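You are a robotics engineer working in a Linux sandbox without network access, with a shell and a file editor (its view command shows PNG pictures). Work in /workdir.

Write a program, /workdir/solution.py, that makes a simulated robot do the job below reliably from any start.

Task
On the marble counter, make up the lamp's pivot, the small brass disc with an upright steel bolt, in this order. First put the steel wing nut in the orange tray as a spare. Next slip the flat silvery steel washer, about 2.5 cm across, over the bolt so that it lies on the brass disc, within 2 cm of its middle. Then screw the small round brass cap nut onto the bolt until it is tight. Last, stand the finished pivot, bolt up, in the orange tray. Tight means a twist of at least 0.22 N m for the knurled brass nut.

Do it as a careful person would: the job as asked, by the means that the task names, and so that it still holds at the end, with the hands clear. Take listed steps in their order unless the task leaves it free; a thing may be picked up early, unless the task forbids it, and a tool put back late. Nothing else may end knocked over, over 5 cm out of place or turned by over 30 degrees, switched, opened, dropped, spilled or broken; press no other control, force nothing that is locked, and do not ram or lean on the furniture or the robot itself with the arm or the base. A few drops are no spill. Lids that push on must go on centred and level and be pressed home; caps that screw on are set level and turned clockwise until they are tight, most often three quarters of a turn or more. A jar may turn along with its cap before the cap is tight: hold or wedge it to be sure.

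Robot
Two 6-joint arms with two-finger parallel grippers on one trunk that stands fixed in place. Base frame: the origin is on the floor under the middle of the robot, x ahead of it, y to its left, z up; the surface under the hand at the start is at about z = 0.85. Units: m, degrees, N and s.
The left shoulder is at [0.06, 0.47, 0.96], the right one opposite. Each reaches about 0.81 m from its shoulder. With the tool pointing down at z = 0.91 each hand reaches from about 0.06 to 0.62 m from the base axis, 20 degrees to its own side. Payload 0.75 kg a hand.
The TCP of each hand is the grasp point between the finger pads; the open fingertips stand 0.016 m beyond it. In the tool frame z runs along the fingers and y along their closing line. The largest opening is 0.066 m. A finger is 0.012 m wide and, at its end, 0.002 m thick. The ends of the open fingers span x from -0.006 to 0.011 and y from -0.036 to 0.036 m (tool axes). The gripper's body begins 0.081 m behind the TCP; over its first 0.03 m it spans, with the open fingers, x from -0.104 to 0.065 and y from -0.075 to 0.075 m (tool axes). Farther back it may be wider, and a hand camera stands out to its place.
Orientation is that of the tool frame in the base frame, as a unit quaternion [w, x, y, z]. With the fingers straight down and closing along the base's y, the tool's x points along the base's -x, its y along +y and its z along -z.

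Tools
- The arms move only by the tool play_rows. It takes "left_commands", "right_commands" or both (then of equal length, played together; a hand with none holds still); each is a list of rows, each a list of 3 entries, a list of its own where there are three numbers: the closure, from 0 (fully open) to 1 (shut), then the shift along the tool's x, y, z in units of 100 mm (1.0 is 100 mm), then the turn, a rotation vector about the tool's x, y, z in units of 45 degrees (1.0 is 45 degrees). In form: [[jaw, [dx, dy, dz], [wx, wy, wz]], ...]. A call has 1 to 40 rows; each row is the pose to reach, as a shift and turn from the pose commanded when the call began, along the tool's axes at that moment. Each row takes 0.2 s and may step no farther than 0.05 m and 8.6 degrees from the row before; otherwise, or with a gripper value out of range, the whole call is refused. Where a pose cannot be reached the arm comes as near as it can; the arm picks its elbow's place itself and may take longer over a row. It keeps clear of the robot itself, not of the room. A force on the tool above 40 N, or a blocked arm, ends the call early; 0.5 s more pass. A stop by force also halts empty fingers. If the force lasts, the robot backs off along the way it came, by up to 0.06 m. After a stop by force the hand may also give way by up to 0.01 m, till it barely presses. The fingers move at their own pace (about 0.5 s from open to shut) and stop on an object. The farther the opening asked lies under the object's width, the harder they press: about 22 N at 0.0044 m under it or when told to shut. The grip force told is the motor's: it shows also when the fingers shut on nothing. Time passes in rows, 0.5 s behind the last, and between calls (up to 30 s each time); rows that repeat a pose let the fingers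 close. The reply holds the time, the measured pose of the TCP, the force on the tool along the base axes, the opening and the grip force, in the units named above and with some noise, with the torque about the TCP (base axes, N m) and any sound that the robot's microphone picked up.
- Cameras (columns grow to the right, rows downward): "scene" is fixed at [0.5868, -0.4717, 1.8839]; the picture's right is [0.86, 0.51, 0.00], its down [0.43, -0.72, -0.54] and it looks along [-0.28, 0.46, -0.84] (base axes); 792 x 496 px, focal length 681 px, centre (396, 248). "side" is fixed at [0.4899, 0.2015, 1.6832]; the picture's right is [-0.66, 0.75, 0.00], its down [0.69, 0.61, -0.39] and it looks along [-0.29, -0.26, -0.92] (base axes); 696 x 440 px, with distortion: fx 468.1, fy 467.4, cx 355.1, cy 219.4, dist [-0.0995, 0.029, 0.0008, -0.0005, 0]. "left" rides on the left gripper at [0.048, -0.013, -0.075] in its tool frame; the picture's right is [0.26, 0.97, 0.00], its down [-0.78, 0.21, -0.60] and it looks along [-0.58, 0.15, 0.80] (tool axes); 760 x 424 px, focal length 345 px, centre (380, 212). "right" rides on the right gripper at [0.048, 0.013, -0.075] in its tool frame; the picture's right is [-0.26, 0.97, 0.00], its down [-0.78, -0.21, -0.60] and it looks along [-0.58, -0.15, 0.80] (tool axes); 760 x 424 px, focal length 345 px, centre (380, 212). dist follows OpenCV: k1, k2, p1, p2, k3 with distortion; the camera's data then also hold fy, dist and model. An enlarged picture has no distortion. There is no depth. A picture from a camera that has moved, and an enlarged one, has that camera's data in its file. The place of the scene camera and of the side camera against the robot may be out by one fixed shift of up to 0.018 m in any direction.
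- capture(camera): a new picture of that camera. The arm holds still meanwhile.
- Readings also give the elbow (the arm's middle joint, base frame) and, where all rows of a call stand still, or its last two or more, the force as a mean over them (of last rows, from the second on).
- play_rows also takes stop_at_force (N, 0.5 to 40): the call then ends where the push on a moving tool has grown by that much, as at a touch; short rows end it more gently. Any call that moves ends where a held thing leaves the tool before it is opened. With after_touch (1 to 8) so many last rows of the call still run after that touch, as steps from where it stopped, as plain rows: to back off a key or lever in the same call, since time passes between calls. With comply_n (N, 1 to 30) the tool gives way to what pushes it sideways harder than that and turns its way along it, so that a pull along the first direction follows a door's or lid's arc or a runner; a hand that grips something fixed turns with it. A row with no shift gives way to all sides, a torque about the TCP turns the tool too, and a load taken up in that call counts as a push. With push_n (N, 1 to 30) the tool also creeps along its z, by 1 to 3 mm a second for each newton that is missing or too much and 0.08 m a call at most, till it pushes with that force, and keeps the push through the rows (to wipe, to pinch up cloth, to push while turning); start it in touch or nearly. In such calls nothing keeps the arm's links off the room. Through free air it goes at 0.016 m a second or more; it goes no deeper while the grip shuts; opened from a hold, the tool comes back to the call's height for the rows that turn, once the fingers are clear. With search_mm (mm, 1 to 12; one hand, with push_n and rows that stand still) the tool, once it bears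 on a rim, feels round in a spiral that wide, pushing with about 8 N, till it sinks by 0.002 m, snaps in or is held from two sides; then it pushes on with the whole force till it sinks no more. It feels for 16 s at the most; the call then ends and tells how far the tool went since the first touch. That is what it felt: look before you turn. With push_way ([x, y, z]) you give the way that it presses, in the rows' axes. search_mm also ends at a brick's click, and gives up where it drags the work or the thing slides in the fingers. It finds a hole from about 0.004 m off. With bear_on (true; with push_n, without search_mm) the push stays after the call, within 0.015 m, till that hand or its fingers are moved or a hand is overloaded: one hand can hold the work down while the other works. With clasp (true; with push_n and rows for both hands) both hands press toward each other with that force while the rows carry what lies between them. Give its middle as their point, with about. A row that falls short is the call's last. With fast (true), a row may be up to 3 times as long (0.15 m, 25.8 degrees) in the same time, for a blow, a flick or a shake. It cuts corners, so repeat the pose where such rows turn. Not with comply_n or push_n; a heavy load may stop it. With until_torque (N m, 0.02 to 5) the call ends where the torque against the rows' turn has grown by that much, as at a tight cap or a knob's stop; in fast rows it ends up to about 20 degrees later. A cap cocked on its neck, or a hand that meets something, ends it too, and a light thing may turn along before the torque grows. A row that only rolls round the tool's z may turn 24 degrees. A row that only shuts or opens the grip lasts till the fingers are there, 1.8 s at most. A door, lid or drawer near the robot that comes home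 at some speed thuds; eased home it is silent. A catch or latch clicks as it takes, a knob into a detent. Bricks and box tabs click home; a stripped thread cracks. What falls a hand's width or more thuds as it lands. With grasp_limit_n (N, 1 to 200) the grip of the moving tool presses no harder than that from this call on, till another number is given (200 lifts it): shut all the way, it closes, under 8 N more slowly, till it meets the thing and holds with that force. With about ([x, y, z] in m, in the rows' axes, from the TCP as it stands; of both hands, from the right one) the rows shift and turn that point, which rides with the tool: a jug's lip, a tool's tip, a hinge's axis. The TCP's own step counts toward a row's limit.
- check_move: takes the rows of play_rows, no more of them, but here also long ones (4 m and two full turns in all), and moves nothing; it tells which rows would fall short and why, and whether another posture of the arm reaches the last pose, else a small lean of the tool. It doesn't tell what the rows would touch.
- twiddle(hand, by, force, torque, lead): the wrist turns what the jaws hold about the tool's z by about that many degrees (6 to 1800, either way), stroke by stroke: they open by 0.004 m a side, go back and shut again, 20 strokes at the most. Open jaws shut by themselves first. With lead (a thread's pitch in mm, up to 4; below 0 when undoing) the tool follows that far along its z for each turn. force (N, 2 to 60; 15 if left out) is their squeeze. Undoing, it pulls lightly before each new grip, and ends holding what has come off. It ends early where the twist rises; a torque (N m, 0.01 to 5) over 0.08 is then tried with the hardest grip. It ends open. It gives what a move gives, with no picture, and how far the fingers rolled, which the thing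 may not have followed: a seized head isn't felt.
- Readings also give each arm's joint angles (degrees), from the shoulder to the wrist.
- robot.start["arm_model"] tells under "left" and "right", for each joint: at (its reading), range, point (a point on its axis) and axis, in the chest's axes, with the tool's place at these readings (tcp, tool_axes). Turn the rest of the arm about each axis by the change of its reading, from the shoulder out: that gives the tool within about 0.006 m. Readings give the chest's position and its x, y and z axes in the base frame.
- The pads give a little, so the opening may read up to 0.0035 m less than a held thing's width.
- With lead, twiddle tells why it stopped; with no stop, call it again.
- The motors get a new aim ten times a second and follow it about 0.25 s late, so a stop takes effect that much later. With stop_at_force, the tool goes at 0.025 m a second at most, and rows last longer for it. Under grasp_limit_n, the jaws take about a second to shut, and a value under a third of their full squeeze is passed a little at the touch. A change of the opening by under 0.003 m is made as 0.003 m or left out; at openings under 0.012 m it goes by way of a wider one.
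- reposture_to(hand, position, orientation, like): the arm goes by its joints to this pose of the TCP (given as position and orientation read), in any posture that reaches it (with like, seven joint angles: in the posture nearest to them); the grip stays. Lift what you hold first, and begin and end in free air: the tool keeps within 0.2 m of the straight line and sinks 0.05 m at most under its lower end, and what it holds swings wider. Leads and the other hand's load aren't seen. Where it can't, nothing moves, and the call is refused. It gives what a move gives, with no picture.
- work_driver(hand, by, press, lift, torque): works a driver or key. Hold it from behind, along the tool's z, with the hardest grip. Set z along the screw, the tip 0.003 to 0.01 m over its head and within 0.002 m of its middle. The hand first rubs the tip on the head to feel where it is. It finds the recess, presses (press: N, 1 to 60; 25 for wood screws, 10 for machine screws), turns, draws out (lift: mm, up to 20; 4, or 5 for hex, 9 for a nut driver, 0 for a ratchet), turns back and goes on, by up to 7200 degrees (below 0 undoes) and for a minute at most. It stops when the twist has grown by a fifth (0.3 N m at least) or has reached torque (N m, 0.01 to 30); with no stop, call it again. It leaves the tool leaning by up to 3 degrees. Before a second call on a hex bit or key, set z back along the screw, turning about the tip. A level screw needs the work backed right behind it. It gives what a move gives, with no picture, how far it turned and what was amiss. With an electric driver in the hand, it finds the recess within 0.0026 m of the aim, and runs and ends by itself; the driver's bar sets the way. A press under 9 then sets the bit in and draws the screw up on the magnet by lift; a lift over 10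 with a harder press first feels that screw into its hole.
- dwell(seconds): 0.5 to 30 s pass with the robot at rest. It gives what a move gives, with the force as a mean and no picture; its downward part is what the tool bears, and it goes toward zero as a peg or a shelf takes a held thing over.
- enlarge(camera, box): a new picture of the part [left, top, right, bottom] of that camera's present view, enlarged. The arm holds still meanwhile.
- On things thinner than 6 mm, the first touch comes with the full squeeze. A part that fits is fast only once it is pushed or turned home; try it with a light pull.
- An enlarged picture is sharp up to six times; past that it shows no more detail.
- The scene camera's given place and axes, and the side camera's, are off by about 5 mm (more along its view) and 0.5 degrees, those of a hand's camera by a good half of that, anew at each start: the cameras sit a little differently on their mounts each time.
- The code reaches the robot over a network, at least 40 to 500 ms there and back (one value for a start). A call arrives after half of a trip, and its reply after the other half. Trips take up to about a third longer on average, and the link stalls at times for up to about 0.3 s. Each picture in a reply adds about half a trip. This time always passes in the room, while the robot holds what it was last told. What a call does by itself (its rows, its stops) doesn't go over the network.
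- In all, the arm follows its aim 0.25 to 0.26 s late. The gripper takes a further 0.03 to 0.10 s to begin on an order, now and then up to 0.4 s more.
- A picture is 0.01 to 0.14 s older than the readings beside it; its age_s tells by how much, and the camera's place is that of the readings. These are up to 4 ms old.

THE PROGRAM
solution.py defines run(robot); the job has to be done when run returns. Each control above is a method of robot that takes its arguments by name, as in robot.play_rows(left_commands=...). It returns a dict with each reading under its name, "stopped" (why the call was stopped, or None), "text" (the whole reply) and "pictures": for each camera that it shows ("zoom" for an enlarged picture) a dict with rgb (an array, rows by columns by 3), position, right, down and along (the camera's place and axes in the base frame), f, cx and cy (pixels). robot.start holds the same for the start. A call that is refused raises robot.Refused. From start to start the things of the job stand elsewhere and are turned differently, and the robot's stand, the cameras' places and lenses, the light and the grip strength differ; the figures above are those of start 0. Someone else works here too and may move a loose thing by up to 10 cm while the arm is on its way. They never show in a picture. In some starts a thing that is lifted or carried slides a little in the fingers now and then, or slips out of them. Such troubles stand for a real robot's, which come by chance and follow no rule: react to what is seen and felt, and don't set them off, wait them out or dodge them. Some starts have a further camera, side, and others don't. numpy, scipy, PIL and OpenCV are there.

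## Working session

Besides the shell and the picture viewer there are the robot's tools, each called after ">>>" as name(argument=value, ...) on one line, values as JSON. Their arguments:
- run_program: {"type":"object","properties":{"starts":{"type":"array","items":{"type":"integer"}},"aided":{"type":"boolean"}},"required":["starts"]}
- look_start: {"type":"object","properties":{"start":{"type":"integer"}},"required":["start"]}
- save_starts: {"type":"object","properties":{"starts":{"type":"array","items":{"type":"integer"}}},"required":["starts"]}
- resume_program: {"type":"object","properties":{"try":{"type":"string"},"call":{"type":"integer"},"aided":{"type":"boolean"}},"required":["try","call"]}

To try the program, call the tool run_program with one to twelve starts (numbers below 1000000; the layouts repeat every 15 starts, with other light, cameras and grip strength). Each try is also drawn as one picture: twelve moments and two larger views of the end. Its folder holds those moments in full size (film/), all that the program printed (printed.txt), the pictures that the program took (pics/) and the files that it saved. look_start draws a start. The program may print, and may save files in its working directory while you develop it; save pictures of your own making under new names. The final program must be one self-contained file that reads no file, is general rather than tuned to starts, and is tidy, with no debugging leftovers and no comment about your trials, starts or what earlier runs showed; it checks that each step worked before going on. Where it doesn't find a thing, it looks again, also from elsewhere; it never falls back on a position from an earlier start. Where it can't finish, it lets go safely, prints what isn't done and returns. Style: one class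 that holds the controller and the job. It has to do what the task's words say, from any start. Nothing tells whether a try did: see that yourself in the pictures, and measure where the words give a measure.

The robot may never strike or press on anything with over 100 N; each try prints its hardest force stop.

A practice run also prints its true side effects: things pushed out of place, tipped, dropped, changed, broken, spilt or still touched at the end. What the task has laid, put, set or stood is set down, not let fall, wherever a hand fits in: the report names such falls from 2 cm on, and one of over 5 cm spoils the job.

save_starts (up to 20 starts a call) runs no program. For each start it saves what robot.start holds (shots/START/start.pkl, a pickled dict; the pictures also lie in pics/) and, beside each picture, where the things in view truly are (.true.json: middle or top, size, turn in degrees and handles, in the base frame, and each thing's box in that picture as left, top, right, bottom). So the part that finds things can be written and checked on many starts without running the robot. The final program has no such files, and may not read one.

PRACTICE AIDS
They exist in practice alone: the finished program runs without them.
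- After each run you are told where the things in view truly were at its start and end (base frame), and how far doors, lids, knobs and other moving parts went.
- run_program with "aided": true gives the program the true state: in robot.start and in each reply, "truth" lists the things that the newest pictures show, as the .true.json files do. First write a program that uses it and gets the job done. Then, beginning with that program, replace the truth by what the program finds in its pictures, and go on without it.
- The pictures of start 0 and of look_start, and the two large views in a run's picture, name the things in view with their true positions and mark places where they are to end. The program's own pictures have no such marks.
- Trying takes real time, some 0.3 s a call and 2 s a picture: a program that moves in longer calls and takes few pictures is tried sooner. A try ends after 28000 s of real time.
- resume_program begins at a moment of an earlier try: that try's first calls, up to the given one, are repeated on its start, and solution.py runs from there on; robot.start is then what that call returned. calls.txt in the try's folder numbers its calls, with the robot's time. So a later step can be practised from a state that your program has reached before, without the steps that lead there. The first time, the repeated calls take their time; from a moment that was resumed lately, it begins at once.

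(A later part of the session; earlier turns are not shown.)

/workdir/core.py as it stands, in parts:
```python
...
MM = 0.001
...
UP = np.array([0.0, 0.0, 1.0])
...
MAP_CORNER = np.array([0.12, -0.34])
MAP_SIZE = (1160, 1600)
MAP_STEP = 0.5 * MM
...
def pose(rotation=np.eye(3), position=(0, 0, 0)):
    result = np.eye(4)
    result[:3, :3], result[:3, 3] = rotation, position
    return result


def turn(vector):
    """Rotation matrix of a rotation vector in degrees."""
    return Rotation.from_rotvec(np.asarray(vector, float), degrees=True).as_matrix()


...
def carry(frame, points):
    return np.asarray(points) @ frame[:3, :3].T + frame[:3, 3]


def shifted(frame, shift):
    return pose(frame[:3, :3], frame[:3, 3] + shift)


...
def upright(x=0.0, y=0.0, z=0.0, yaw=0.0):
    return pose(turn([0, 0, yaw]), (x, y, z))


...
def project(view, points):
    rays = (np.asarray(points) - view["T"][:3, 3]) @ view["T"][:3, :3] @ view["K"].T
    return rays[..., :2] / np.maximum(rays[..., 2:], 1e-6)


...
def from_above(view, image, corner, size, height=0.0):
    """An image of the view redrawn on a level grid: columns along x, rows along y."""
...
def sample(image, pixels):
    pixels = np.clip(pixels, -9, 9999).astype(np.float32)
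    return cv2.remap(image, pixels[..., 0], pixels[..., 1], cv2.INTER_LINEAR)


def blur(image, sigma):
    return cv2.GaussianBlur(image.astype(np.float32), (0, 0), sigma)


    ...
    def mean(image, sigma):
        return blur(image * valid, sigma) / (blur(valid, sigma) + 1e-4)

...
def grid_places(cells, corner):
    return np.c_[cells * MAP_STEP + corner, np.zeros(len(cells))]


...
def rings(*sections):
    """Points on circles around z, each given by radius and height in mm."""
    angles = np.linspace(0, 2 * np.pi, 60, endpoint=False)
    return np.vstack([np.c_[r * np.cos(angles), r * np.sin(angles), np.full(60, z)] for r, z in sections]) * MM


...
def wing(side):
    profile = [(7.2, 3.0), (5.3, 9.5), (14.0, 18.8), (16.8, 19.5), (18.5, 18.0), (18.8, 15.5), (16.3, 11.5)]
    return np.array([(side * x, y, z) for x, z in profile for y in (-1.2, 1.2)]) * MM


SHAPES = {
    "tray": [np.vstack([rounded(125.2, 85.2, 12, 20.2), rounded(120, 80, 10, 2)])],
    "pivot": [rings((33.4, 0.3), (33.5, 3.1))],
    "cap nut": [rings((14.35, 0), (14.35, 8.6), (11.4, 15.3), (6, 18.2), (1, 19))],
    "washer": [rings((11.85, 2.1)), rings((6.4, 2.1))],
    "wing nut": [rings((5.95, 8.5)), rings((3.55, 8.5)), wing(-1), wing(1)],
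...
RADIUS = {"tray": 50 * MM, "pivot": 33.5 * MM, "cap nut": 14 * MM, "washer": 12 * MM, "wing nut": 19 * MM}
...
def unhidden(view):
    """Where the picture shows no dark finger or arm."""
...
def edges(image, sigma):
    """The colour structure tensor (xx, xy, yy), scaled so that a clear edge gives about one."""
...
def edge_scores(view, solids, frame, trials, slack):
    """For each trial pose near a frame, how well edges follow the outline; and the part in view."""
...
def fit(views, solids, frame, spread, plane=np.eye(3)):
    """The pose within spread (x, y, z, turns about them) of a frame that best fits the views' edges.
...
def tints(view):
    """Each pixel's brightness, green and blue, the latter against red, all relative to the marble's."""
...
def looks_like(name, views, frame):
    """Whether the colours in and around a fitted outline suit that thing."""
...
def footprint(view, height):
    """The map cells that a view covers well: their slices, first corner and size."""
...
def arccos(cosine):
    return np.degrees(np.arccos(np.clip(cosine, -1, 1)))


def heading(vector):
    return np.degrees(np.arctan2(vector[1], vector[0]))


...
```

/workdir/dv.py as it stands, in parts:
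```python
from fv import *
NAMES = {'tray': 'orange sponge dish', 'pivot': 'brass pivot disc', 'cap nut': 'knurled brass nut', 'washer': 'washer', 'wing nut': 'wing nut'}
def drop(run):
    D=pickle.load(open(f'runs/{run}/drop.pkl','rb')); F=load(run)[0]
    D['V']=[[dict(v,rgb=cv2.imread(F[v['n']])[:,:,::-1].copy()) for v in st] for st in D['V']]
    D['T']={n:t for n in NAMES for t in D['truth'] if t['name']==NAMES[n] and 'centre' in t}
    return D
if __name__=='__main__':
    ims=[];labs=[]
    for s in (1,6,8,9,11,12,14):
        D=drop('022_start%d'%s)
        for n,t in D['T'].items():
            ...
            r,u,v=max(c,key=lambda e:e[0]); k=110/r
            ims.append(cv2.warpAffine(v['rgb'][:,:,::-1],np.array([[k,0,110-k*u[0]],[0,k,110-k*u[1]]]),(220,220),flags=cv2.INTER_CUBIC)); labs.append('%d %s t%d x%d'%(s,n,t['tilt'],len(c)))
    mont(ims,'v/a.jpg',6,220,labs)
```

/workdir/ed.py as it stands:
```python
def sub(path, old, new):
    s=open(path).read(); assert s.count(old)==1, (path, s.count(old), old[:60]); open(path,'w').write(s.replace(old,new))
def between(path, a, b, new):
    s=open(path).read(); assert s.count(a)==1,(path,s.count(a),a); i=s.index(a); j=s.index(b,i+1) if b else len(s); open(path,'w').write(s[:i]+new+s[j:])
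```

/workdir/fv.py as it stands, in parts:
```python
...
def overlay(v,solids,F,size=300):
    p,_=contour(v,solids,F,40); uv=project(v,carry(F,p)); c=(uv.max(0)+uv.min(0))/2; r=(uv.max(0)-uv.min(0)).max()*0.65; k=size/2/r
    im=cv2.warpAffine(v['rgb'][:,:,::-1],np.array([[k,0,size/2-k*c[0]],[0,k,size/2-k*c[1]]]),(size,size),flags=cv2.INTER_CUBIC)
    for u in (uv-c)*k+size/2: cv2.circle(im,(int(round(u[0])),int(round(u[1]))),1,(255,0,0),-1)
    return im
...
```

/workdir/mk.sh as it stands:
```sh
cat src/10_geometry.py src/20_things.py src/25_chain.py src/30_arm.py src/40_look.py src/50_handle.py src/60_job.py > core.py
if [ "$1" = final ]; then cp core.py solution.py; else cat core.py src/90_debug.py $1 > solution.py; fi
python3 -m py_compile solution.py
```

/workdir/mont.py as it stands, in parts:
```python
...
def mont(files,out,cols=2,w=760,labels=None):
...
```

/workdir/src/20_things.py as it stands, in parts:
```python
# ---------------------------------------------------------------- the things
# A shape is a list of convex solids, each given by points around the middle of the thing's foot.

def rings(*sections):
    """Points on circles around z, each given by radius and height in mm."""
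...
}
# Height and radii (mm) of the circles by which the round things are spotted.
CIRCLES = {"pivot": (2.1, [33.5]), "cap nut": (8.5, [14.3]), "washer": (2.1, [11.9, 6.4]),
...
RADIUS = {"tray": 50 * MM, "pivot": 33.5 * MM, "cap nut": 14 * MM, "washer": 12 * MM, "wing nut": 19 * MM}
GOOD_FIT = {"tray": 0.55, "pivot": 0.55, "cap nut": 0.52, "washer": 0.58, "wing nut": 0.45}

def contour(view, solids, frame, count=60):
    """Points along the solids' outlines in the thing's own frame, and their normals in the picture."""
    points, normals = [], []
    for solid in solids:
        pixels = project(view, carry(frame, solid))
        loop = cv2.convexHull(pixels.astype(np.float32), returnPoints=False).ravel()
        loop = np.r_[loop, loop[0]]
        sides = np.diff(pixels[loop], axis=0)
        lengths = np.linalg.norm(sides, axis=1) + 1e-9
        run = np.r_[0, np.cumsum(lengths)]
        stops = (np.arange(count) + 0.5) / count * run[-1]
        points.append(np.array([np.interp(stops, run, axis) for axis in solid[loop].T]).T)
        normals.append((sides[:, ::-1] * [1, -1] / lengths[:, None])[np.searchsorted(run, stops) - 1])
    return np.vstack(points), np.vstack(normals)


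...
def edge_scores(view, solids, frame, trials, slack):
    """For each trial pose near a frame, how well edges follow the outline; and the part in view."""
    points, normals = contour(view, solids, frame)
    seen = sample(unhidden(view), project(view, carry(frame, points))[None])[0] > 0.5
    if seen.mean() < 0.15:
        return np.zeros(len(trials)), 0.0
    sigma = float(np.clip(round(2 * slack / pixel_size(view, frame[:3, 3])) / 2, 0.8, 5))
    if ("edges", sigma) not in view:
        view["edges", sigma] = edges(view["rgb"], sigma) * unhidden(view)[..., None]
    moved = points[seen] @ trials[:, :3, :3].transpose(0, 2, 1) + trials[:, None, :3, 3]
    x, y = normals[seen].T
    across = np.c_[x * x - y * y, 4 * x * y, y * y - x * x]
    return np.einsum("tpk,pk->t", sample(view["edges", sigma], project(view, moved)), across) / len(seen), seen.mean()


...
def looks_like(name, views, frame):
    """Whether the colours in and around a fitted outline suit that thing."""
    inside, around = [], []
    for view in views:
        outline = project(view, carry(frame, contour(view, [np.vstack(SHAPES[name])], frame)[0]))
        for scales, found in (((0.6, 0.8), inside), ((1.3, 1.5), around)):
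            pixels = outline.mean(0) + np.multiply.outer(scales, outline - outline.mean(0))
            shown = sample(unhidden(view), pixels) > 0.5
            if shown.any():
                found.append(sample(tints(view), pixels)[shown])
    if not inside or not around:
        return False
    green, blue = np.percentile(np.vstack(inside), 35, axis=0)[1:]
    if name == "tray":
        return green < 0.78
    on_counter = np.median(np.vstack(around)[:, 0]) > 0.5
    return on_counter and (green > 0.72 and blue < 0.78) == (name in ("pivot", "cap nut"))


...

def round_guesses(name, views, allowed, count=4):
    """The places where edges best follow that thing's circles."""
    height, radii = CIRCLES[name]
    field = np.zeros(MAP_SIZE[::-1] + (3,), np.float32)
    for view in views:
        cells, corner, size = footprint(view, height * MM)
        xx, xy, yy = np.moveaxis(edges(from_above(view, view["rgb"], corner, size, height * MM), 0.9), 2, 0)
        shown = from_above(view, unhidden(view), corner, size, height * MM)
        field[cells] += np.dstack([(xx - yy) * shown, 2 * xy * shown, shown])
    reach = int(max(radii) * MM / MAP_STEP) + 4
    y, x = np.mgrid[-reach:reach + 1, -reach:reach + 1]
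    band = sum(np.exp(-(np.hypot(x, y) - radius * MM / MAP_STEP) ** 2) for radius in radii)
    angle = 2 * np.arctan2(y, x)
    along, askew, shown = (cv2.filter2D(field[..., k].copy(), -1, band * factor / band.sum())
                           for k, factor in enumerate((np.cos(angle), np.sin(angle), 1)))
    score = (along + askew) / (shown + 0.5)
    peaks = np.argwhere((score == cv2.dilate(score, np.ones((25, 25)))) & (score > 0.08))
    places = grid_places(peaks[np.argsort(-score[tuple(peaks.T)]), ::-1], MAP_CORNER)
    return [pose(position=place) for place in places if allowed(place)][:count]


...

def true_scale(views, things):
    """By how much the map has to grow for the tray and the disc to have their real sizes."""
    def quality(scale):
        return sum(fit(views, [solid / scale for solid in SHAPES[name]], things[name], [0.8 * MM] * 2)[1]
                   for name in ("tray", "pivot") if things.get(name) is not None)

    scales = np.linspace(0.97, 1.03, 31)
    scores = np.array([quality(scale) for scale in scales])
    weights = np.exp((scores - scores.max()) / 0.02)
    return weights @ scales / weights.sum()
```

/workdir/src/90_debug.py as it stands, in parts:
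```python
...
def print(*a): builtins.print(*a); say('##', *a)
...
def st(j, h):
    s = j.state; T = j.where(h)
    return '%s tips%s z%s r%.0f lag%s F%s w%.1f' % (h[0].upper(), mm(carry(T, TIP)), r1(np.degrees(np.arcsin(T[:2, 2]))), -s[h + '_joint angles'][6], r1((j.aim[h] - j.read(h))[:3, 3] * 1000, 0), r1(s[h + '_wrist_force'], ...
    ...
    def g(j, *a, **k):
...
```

View /workdir/v/a.jpg

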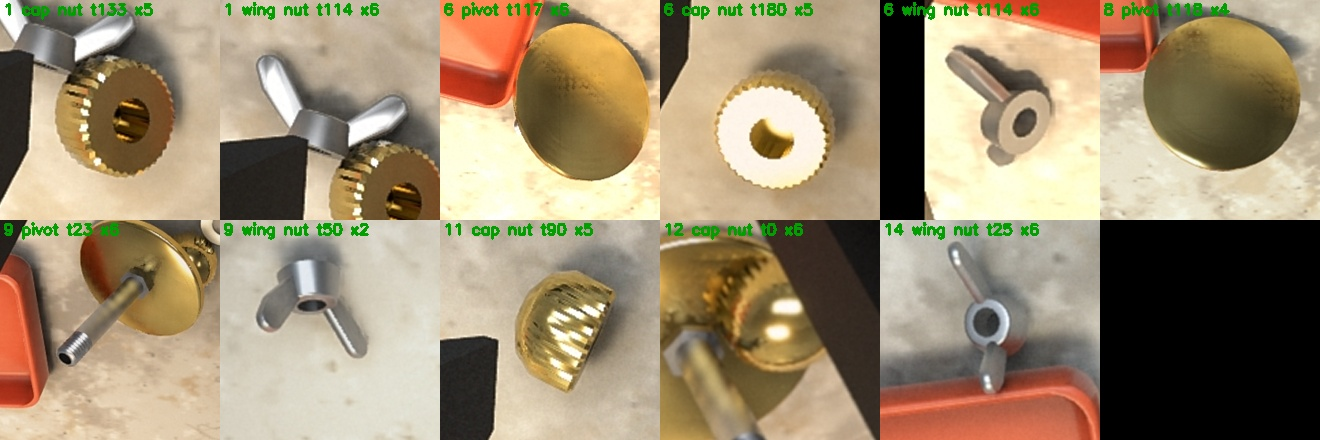

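```bash
cd /workdir && cat > fallen.py <<'E'
from dv import *
import time
WHOLES = dict(SHAPES, **{"pivot": SHAPES["pivot"] + [rings((5.2, 8), (5.4, 60))],
          "wing nut": [rings((7.2, 0), (5.95, 8.5)), wing(-1), wing(1)]})
TILTS = {"pivot": [(0, 20), (0, 113)], "cap nut": [(0, 15), (0, 90), (0, 133), (0, 180)], "washer": [(0, 15), (0, 60)],
         "wing nut": [(114, 0), (0, 50), (0, 20), (30, 0)]}
def busy_places(views, height, allowed, count=14):
    """The places where the views agree on many strong edges."""
    energy, shown = np.zeros((2,) + MAP_SIZE[::-1], np.float32)
    for view in views:
        cells, corner, size = footprint(view, height)
        xx, _, yy = np.moveaxis(edges(view["rgb"], 1.5), 2, 0)
        energy[cells] += from_above(view, unhidden(view) * (xx + yy) ** 4, corner, size, height)
        shown[cells] += from_above(view, unhidden(view), corner, size, height)
    score = blur(energy, 16) / (blur(shown, 16) + 0.5)
    peaks = np.argwhere((score == cv2.dilate(score, np.ones((25, 25)))) & (score > 0.02))
    places = grid_places(peaks[np.argsort(-score[tuple(peaks.T)]), ::-1], MAP_CORNER)
    return [place for place in places if allowed(place)][:count]
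def spot_fallen(name, solids, views, allowed, dbg=None):
    points = np.vstack(solids); middle = points.mean(0)
    solids = [solid - middle for solid in solids]
    reach = 0.6 * RADIUS[name]
    lattice = np.array([(x, y, 0) for x in np.linspace(-reach, reach, 11) for y in np.linspace(-reach, reach, 11)])
    guesses = []
    P=busy_places(views, 0.6 * RADIUS[name], allowed)
    if dbg is not None: d=[np.linalg.norm((p-dbg)[:2]) for p in P]; print('   cand rank',np.argmin(d),'of',len(P),'off %.0f'%(min(d)*1000))
    for place in P:
        near = [view for view in views if sample(unhidden(view), project(view, place + lattice)[None]).mean() > 0.3]
        for tilt, yaw in itertools.product(TILTS[name], range(0, 360, 15)):
            axes = turn([0, 0, yaw]) @ turn([*tilt, 0])
            frame = pose(axes, place - ((points - middle) @ axes[2]).min() * UP)
            trials = np.array([shifted(frame, step) for step in lattice])
            results = [edge_scores(view, solids, frame, trials, reach / 10) for view in near] + [(np.zeros(len(trials)), 0.5)]
            scores, seen = (sum(each) for each in zip(*results))
            guesses.append((scores.max() / seen, trials[scores.argmax()], near))
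    out=[]
    for s, frame, near in sorted(guesses, key=lambda each: -each[0])[:10]:
        for spread in ([3 * MM, 3 * MM, 0, 0, 0, 15], [2*MM]*3, [MM, MM, 0, 10, 10, 6], [MM]*3):
            frame, quality, seen = fit(near, solids, frame, spread)
        out.append((quality * min(1, seen), frame @ pose(position=-middle), s, seen))
    return sorted(out,key=lambda e:-e[0])
if __name__=='__main__':
    ims=[];labs=[]
    for s in (1,6,8,9,11,12,14):
        D=drop('022_start%d'%s); V=[v for st in D['V'] for v in st[1:]]
        for n,t in D['T'].items():
            if t['tilt']<8 and not(n=='cap nut' and s==12) or n=='washer': continue
            p=np.array(t['centre'])-[0,0,.85]; t0=time.time()
            R=spot_fallen(n,WHOLES[n],V,lambda q: np.linalg.norm((q-D['last'][n])[:2])<.16 and .2<q[0]<.62 and -.26<q[1]<.34,p)
            h={'pivot':.03,'cap nut':.0095,'wing nut':.0098}[n]
            print(s,n,'t%d'%t['tilt'],'%.0fs'%(time.time()-t0),' | '.join('q%.2f c%.2f t%.0f a%.0f d%.0f %s'%(q,c,arccos(F[2,2]),heading(F[:,2]),np.linalg.norm(carry(F,[0,0,h])-p)*1000,'L' if looks_like(n,V,F) else '-') for q,F,c,se in R[:1]+R[3:10:3]))
            q,F=R[0][:2]; v=max(V,key=lambda v:edge_scores(v,WHOLES[n],F,F[None],MM)[1]); ims.append(overlay(v,WHOLES[n],F,220)); labs.append('%d %s t%d'%(s,n,t['tilt']))
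    mont(ims,'v/a.jpg',6,220,labs)
E
python3 fallen.py
```

```text
   cand rank 2 of 14 off 12
1 cap nut t133 3s q0.72 c0.54 t130 a-84 d1 L | q0.62 c0.43 t12 a-179 d3 L | q0.61 c0.41 t176 a-145 d3 L | q0.51 c0.46 t140 a-139 d1 L
   cand rank 1 of 14 off 11
1 wing nut t114 8s q0.71 c0.41 t115 a170 d2 L | q0.40 c0.30 t55 a6 d114 - | q0.34 c0.31 t46 a11 d192 L | q0.26 c0.34 t44 a-157 d160 L
   cand rank 0 of 14 off 28
6 pivot t117 5s q0.36 c0.32 t116 a153 d49 - | q0.35 c0.31 t108 a-100 d102 - | q0.32 c0.29 t121 a135 d31 - | q0.06 c0.28 t118 a-173 d212 -
   cand rank 0 of 14 off 8
6 cap nut t180 3s q0.64 c0.64 t20 a170 d8 L | q0.62 c0.62 t31 a-117 d8 L | q0.57 c0.63 t12 a-104 d8 L | q0.56 c0.63 t19 a71 d8 L
   cand rank 0 of 14 off 14
6 wing nut t114 9s q0.39 c0.36 t27 a160 d144 L | q0.33 c0.35 t114 a-151 d98 L | q0.29 c0.32 t25 a120 d152 L | q0.23 c0.31 t39 a165 d58 L
   cand rank 5 of 14 off 40
8 pivot t118 5s q0.39 c0.30 t121 a173 d70 - | q0.36 c0.31 t115 a179 d86 - | q0.31 c0.26 t105 a-88 d164 - | q0.15 c0.24 t112 a-143 d41 L
   cand rank 2 of 14 off 15
9 pivot t23 5s q0.74 c0.56 t22 a-76 d9 L | q0.73 c0.49 t22 a-76 d9 L | q0.40 c0.37 t24 a-155 d29 L | q0.32 c0.38 t118 a-7 d26 L
   cand rank 11 of 14 off 11
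9 wing nut t50 8s q0.49 c0.36 t45 a35 d11 L | q0.38 c0.32 t61 a1 d97 L | q0.36 c0.33 t33 a-174 d83 L | q0.31 c0.31 t112 a140 d175 L
   cand rank 0 of 14 off 7
11 cap nut t90 4s q0.78 c0.66 t91 a-104 d2 L | q0.66 c0.61 t127 a-98 d5 L | q0.57 c0.57 t18 a-4 d6 L | q0.55 c0.57 t9 a145 d6 L
   cand rank 0 of 14 off 4
12 cap nut t0 3s q0.64 c0.51 t15 a-179 d4 L | q0.63 c0.51 t11 a-154 d4 L | q0.62 c0.50 t12 a-124 d3 L | q0.61 c0.48 t5 a-84 d3 L
   cand rank 2 of 14 off 6
14 wing nut t25 9s q0.38 c0.30 t58 a-168 d72 L | q0.37 c0.32 t27 a-167 d80 L | q0.34 c0.29 t49 a77 d8 L | q0.31 c0.30 t18 a-68 d15 L
```

View /workdir/v/a.jpg

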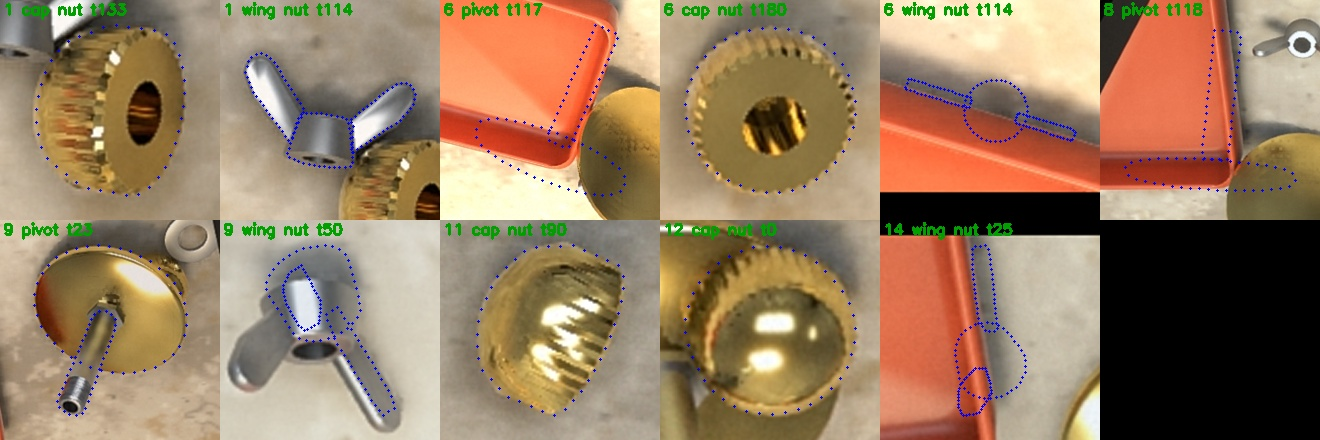

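```bash
cd /workdir && ls runs | tail -3 && cat > fg.py <<'E'
from dv import *
ims=[]
for s,n in ((6,'wing nut'),(14,'wing nut'),(9,'wing nut'),(1,'wing nut'),(8,'pivot'),(11,'wing nut')):
    D=drop('022_start%d'%s); p=np.array(D['T'][n]['centre'])-[0,0,.85]
    V=[v for st in D['V'] for v in st[1:]]
    v=min(V,key=lambda v:np.linalg.norm((project(v,p)-[380,212])/[380,212])+2*(sample(unhidden(v),project(v,p)[None,None])[0,0]<.5))
    u=project(v,p); M=np.array([[1,0,120-u[0]],[0,1,120-u[1]]]); cut=lambda im:cv2.warpAffine(im,M,(240,240))
    t=tints(v); g=lambda a,lo,hi:cv2.cvtColor(np.uint8(np.clip((a-lo)/(hi-lo),0,1)*255),cv2.COLOR_GRAY2BGR)
    e=edges(v['rgb'],1.5)
    ims.append(np.vstack([cut(v['rgb'][:,:,::-1]),cut(g(t[...,2],.4,1.4)),cut(g((e[...,0]+e[...,2])**4,0,.6))]))
cv2.imwrite('v/a.jpg',np.hstack(ims))
E
python3 fg.py
```

```text
022_start6
022_start8
022_start9
```

View /workdir/v/a.jpg

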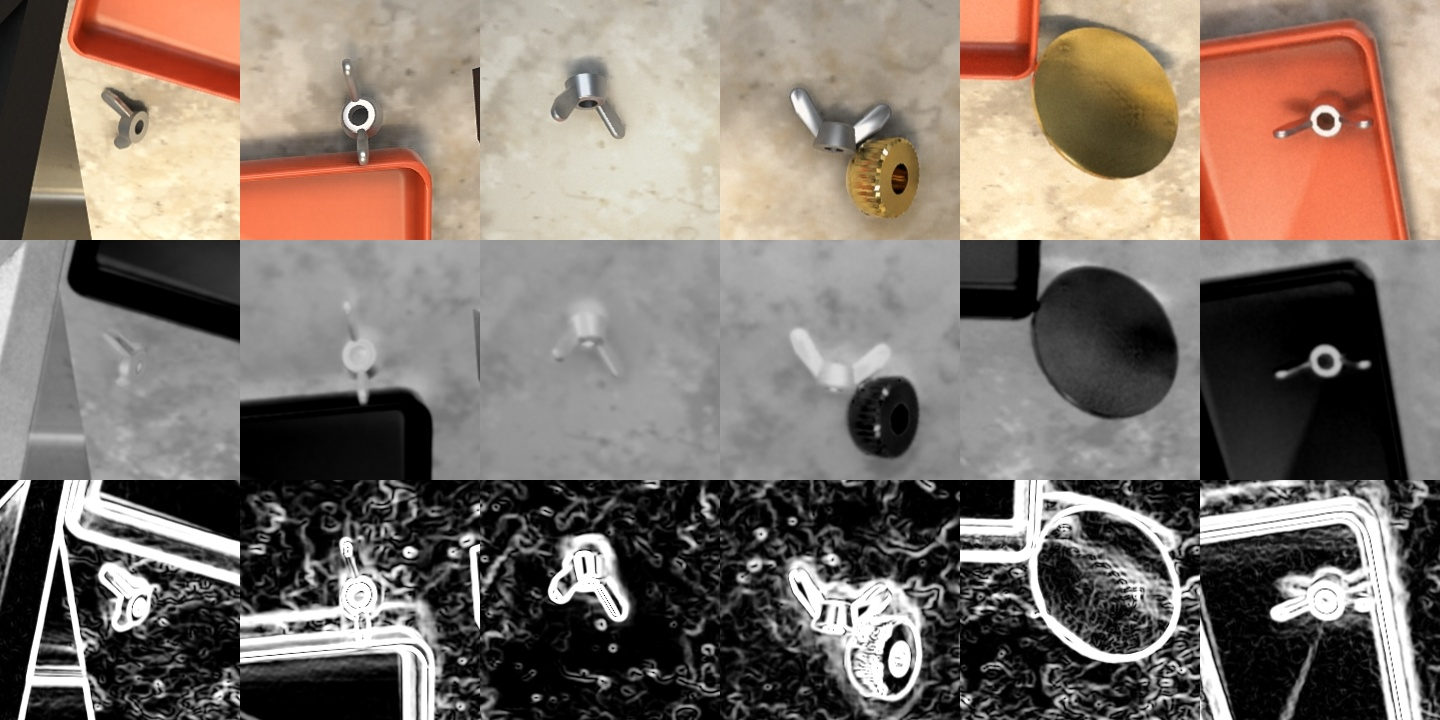

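```bash
cd /workdir && cat > p4.py <<'E'
from ed import *
T='src/20_things.py'
sub(T,'''# A shape is a list of convex solids, each given by points around the middle of the thing's foot.
''','''# A shape is a list of convex solids, each given by points around the middle of the thing's foot.
# A single ring shows only from the side from which it runs counter-clockwise.
''')
sub(T,'''# Height and radii''','''# The shapes as seen from any side, and the turns about x and y in which things may come to rest.
ALL_ROUND = {
    "pivot": SHAPES["pivot"] * 2 + [rings((5.2, 8), (5.4, 60))],
    "cap nut": SHAPES["cap nut"] * 2 + [rings((5.4, 0))[::-1]],
    "washer": [rings((11.85, 0), (11.85, 2.1)), rings((6.4, 2.1)), rings((6.4, 0))[::-1]],
    "wing nut": SHAPES["wing nut"] + [rings((7.2, 0), (5.95, 8.5)), rings((7.2, 0))[::-1], rings((3.55, 0))[::-1]],
}
TILTS = {"pivot": [(0, 20), (0, 113)], "cap nut": [(0, 5), (0, 90), (0, 133), (0, 175)], "washer": [(0, 15), (0, 60)],
         "wing nut": [(114, 0), (0, 25), (30, 0), (0, 50), (25, 45), (-25, 45)]}
# Height and radii''')
sub(T,'''        loop = cv2.convexHull(''','''        if len(solid) == 60 and cv2.contourArea(pixels.astype(np.float32), oriented=True) > 0:
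            continue
        loop = cv2.convexHull(''')
sub(T,'''    points, normals = [], []
    for solid in solids:''','''    points, normals = [np.zeros((1, 3))], [np.zeros((1, 2))]
    for solid in solids:''')
sub(T,'''sigma) * unhidden(view)[..., None]''','''sigma) * view.get("focus", unhidden(view))[..., None]''')
sub(T,'''    score = (along + askew) / (shown + 0.5)
    peaks = np.argwhere((score == cv2.dilate(score, np.ones((25, 25)))) & (score > 0.08))
    places = grid_places(peaks[np.argsort(-score[tuple(peaks.T)]), ::-1], MAP_CORNER)
    return [pose(position=place) for place in places if allowed(place)][:count]
''','''    return [pose(position=place) for place in peak_places((along + askew) / (shown + 0.5), allowed)]
''')
sub(T,'''def round_guesses(name, views, allowed, count=4):''','''def peak_places(score, allowed):
    """The four highest allowed peaks of a map."""
    peaks = np.argwhere((score == cv2.dilate(score, np.ones((25, 25)))) & (score > 0.08))
    places = grid_places(peaks[np.argsort(-score[tuple(peaks.T)]), ::-1], MAP_CORNER)
    return [place for place in places if allowed(place)][:4]


def round_guesses(name, views, allowed):''')
sub(T,'''def true_scale''','''def metal(view, name):
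    """Where a picture has the colour of that thing's metal."""
    light, green, blue = np.moveaxis(tints(view), 2, 0)
    if name in BRASS:
        return unhidden(view) * ((green > 0.72) & (blue < 0.68))
    return unhidden(view) * ((green > 0.85) & (blue > 0.85) & ((blue > 1.15) | (light < 0.6)))


def spot_fallen(name, views, allowed):
    """The pose of a metal thing that may lie any way up, from views of several sides; or None."""
    share, shown = np.zeros((2,) + MAP_SIZE[::-1], np.float32)
    height = {"pivot": 25, "cap nut": 12}.get(name, 7) * MM
    for view in views:
        cells, corner, size = footprint(view, height)
        share[cells] += from_above(view, metal(view, name), corner, size, height)
        shown[cells] += from_above(view, unhidden(view), corner, size, height)
    views = [{"rgb": view["rgb"], "K": view["K"], "T": view["T"],
              "focus": np.float32(blur(metal(view, name), 5) > 0.1) * unhidden(view)} for view in views]
    middle = np.vstack(ALL_ROUND[name]).mean(0)
    solids = [solid - middle for solid in ALL_ROUND[name]]
    pitch = RADIUS[name] / 12
    lattice = np.array([pose(np.zeros((3, 3)), step) for step in pitch * np.mgrid[-7:8, -7:8, :1].reshape(3, -1).T])
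    best, best_quality = None, 0.45
    sigma = 0.4 * RADIUS[name] / MAP_STEP
    for place in peak_places(blur(share, sigma) / (blur(shown, sigma) + 0.5), allowed):
        near = [view for view in views if sample(unhidden(view), project(view, place + lattice[None, :, :3, 3])).any()]
        guesses = []
        for tilt, yaw in itertools.product(TILTS[name], range(0, 360, 15)):
            axes = turn([0, 0, yaw]) @ turn([*tilt, 0])
            frame = pose(axes, place - (np.vstack(solids) @ axes[2]).min() * UP)
            scores = sum(edge_scores(view, solids, frame, frame + lattice, pitch / 2)[0] for view in near)
            guesses.append((-np.max(scores), tilt, shifted(frame, lattice[np.argmax(scores), :3, 3])))
        guesses.sort(key=lambda guess: guess[0])
        for frame in [frame for tilt in TILTS[name] for frame in [each[2] for each in guesses if each[1] == tilt][:2]]:
            for spread in ([2 * pitch] * 3, [pitch, pitch, 0, 12, 12, 12], [pitch] * 3):
                frame, quality, seen = fit(near, solids, frame, spread)
            quality *= min(1.0, seen / 1.2)
            DBG.append((quality, frame @ upright(*-middle)))
            if quality > best_quality:
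                best, best_quality = frame @ upright(*-middle), quality
    return best
DBG = []


def true_scale''')
sub(T,'''(name in ("pivot", "cap nut"))''','''(name in BRASS)''')
sub(T,'''GOOD_FIT = {''','''BRASS = ("pivot", "cap nut")
GOOD_FIT = {''')
E
python3 p4.py; sh mk.sh; cat > fallen.py <<'E'
from dv import *
import time,core
from multiprocessing import Pool
def one(a):
    s,n=a; D=drop('022_start%d'%s); V=[v for st in D['V'] for v in st[1:]]; t=D['T'].get(n)
    if not t or t['tilt']<8 and n!='cap nut': return
    P={m:np.array(u['centre'])-[0,0,.85] for m,u in D['T'].items()}; p=P[n]; t0=time.time(); core.DBG.clear()
    spot_fallen(n,V,lambda q: np.linalg.norm((q-D['last'][n])[:2])<.2 and .2<q[0]<.62 and -.26<q[1]<.34 and all(np.linalg.norm((q-P[m])[:2])>.014 for m in P if m not in(n,'tray')))
    R=sorted(core.DBG,key=lambda e:-e[0]); h={'pivot':.03,'cap nut':.0095,'wing nut':.0098}[n]; d=lambda F:np.linalg.norm(carry(F,[0,0,h])-p)*1000
    if not R: print(s,n,'none'); return
    q,F=R[0]; other=[r for r in R if r[1][:3,2]@F[:3,2]<.8][:1]+[r for r in R if d(r[1])>25][:1]
    print(s,n,'t%d'%t['tilt'],'%.0fs'%(time.time()-t0),' | '.join('q%.2f t%.0f a%.0f d%.0f'%(q,arccos(F[2,2]),heading(F[:,2]),d(F)) for q,F in R[:1]+other))
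    v=max(V,key=lambda v:edge_scores(v,ALL_ROUND[n],F,F[None],MM)[1]); return overlay(v,ALL_ROUND[n],F,200),'%d %s t%d'%(s,n,t['tilt'])
if __name__=='__main__':
    R=[r for r in Pool(3).map(one,[(s,n) for s in (1,4,6,8,9,11,12,14) for n in ('pivot','cap nut','wing nut')],1) if r]
    mont([r[0] for r in R],'v/a.jpg',7,200,[r[1] for r in R])
E
nproc; python3 fallen.py
```

```text
2
4 cap nut t0 32s q0.80 t3 a179 d3 | q0.74 t63 a173 d3 | q0.39 t22 a16 d81
6 cap nut t180 5s q0.53 t177 a-166 d4 | q0.50 t73 a-151 d5
8 pivot t118 9s q0.61 t119 a-24 d2 | q0.40 t20 a170 d37 | q0.40 t20 a170 d37
9 wing nut t50 53s q0.38 t56 a-70 d208 | q0.24 t114 a92 d176 | q0.38 t56 a-70 d208
1 wing nut t114 41s q0.68 t115 a171 d2 | q0.34 t110 a121 d9 | q0.57 t90 a-178 d233
9 pivot none
9 cap nut t0 18s q0.38 t29 a34 d37 | q0.38 t129 a-169 d24 | q0.38 t29 a34 d37
11 cap nut t90 20s q0.74 t90 a-104 d2 | q0.51 t24 a-61 d5 | q0.32 t93 a-79 d149
12 cap nut t0 18s q0.63 t13 a-180 d4 | q0.51 t120 a2 d7 | q0.39 t93 a-77 d28
1 cap nut t133 23s q0.72 t132 a-81 d1 | q0.61 t9 a-27 d4 | q0.31 t129 a140 d111
6 pivot t117 10s q0.57 t115 a-44 d2 | q0.34 t40 a-152 d29 | q0.34 t40 a-152 d29
6 wing nut t114 63s q0.36 t44 a-2 d92 | q0.30 t136 a172 d89 | q0.36 t44 a-2 d92
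14 wing nut t25 64s q0.55 t32 a-150 d2 | q0.46 t92 a92 d143 | q0.46 t92 a92 d143
```

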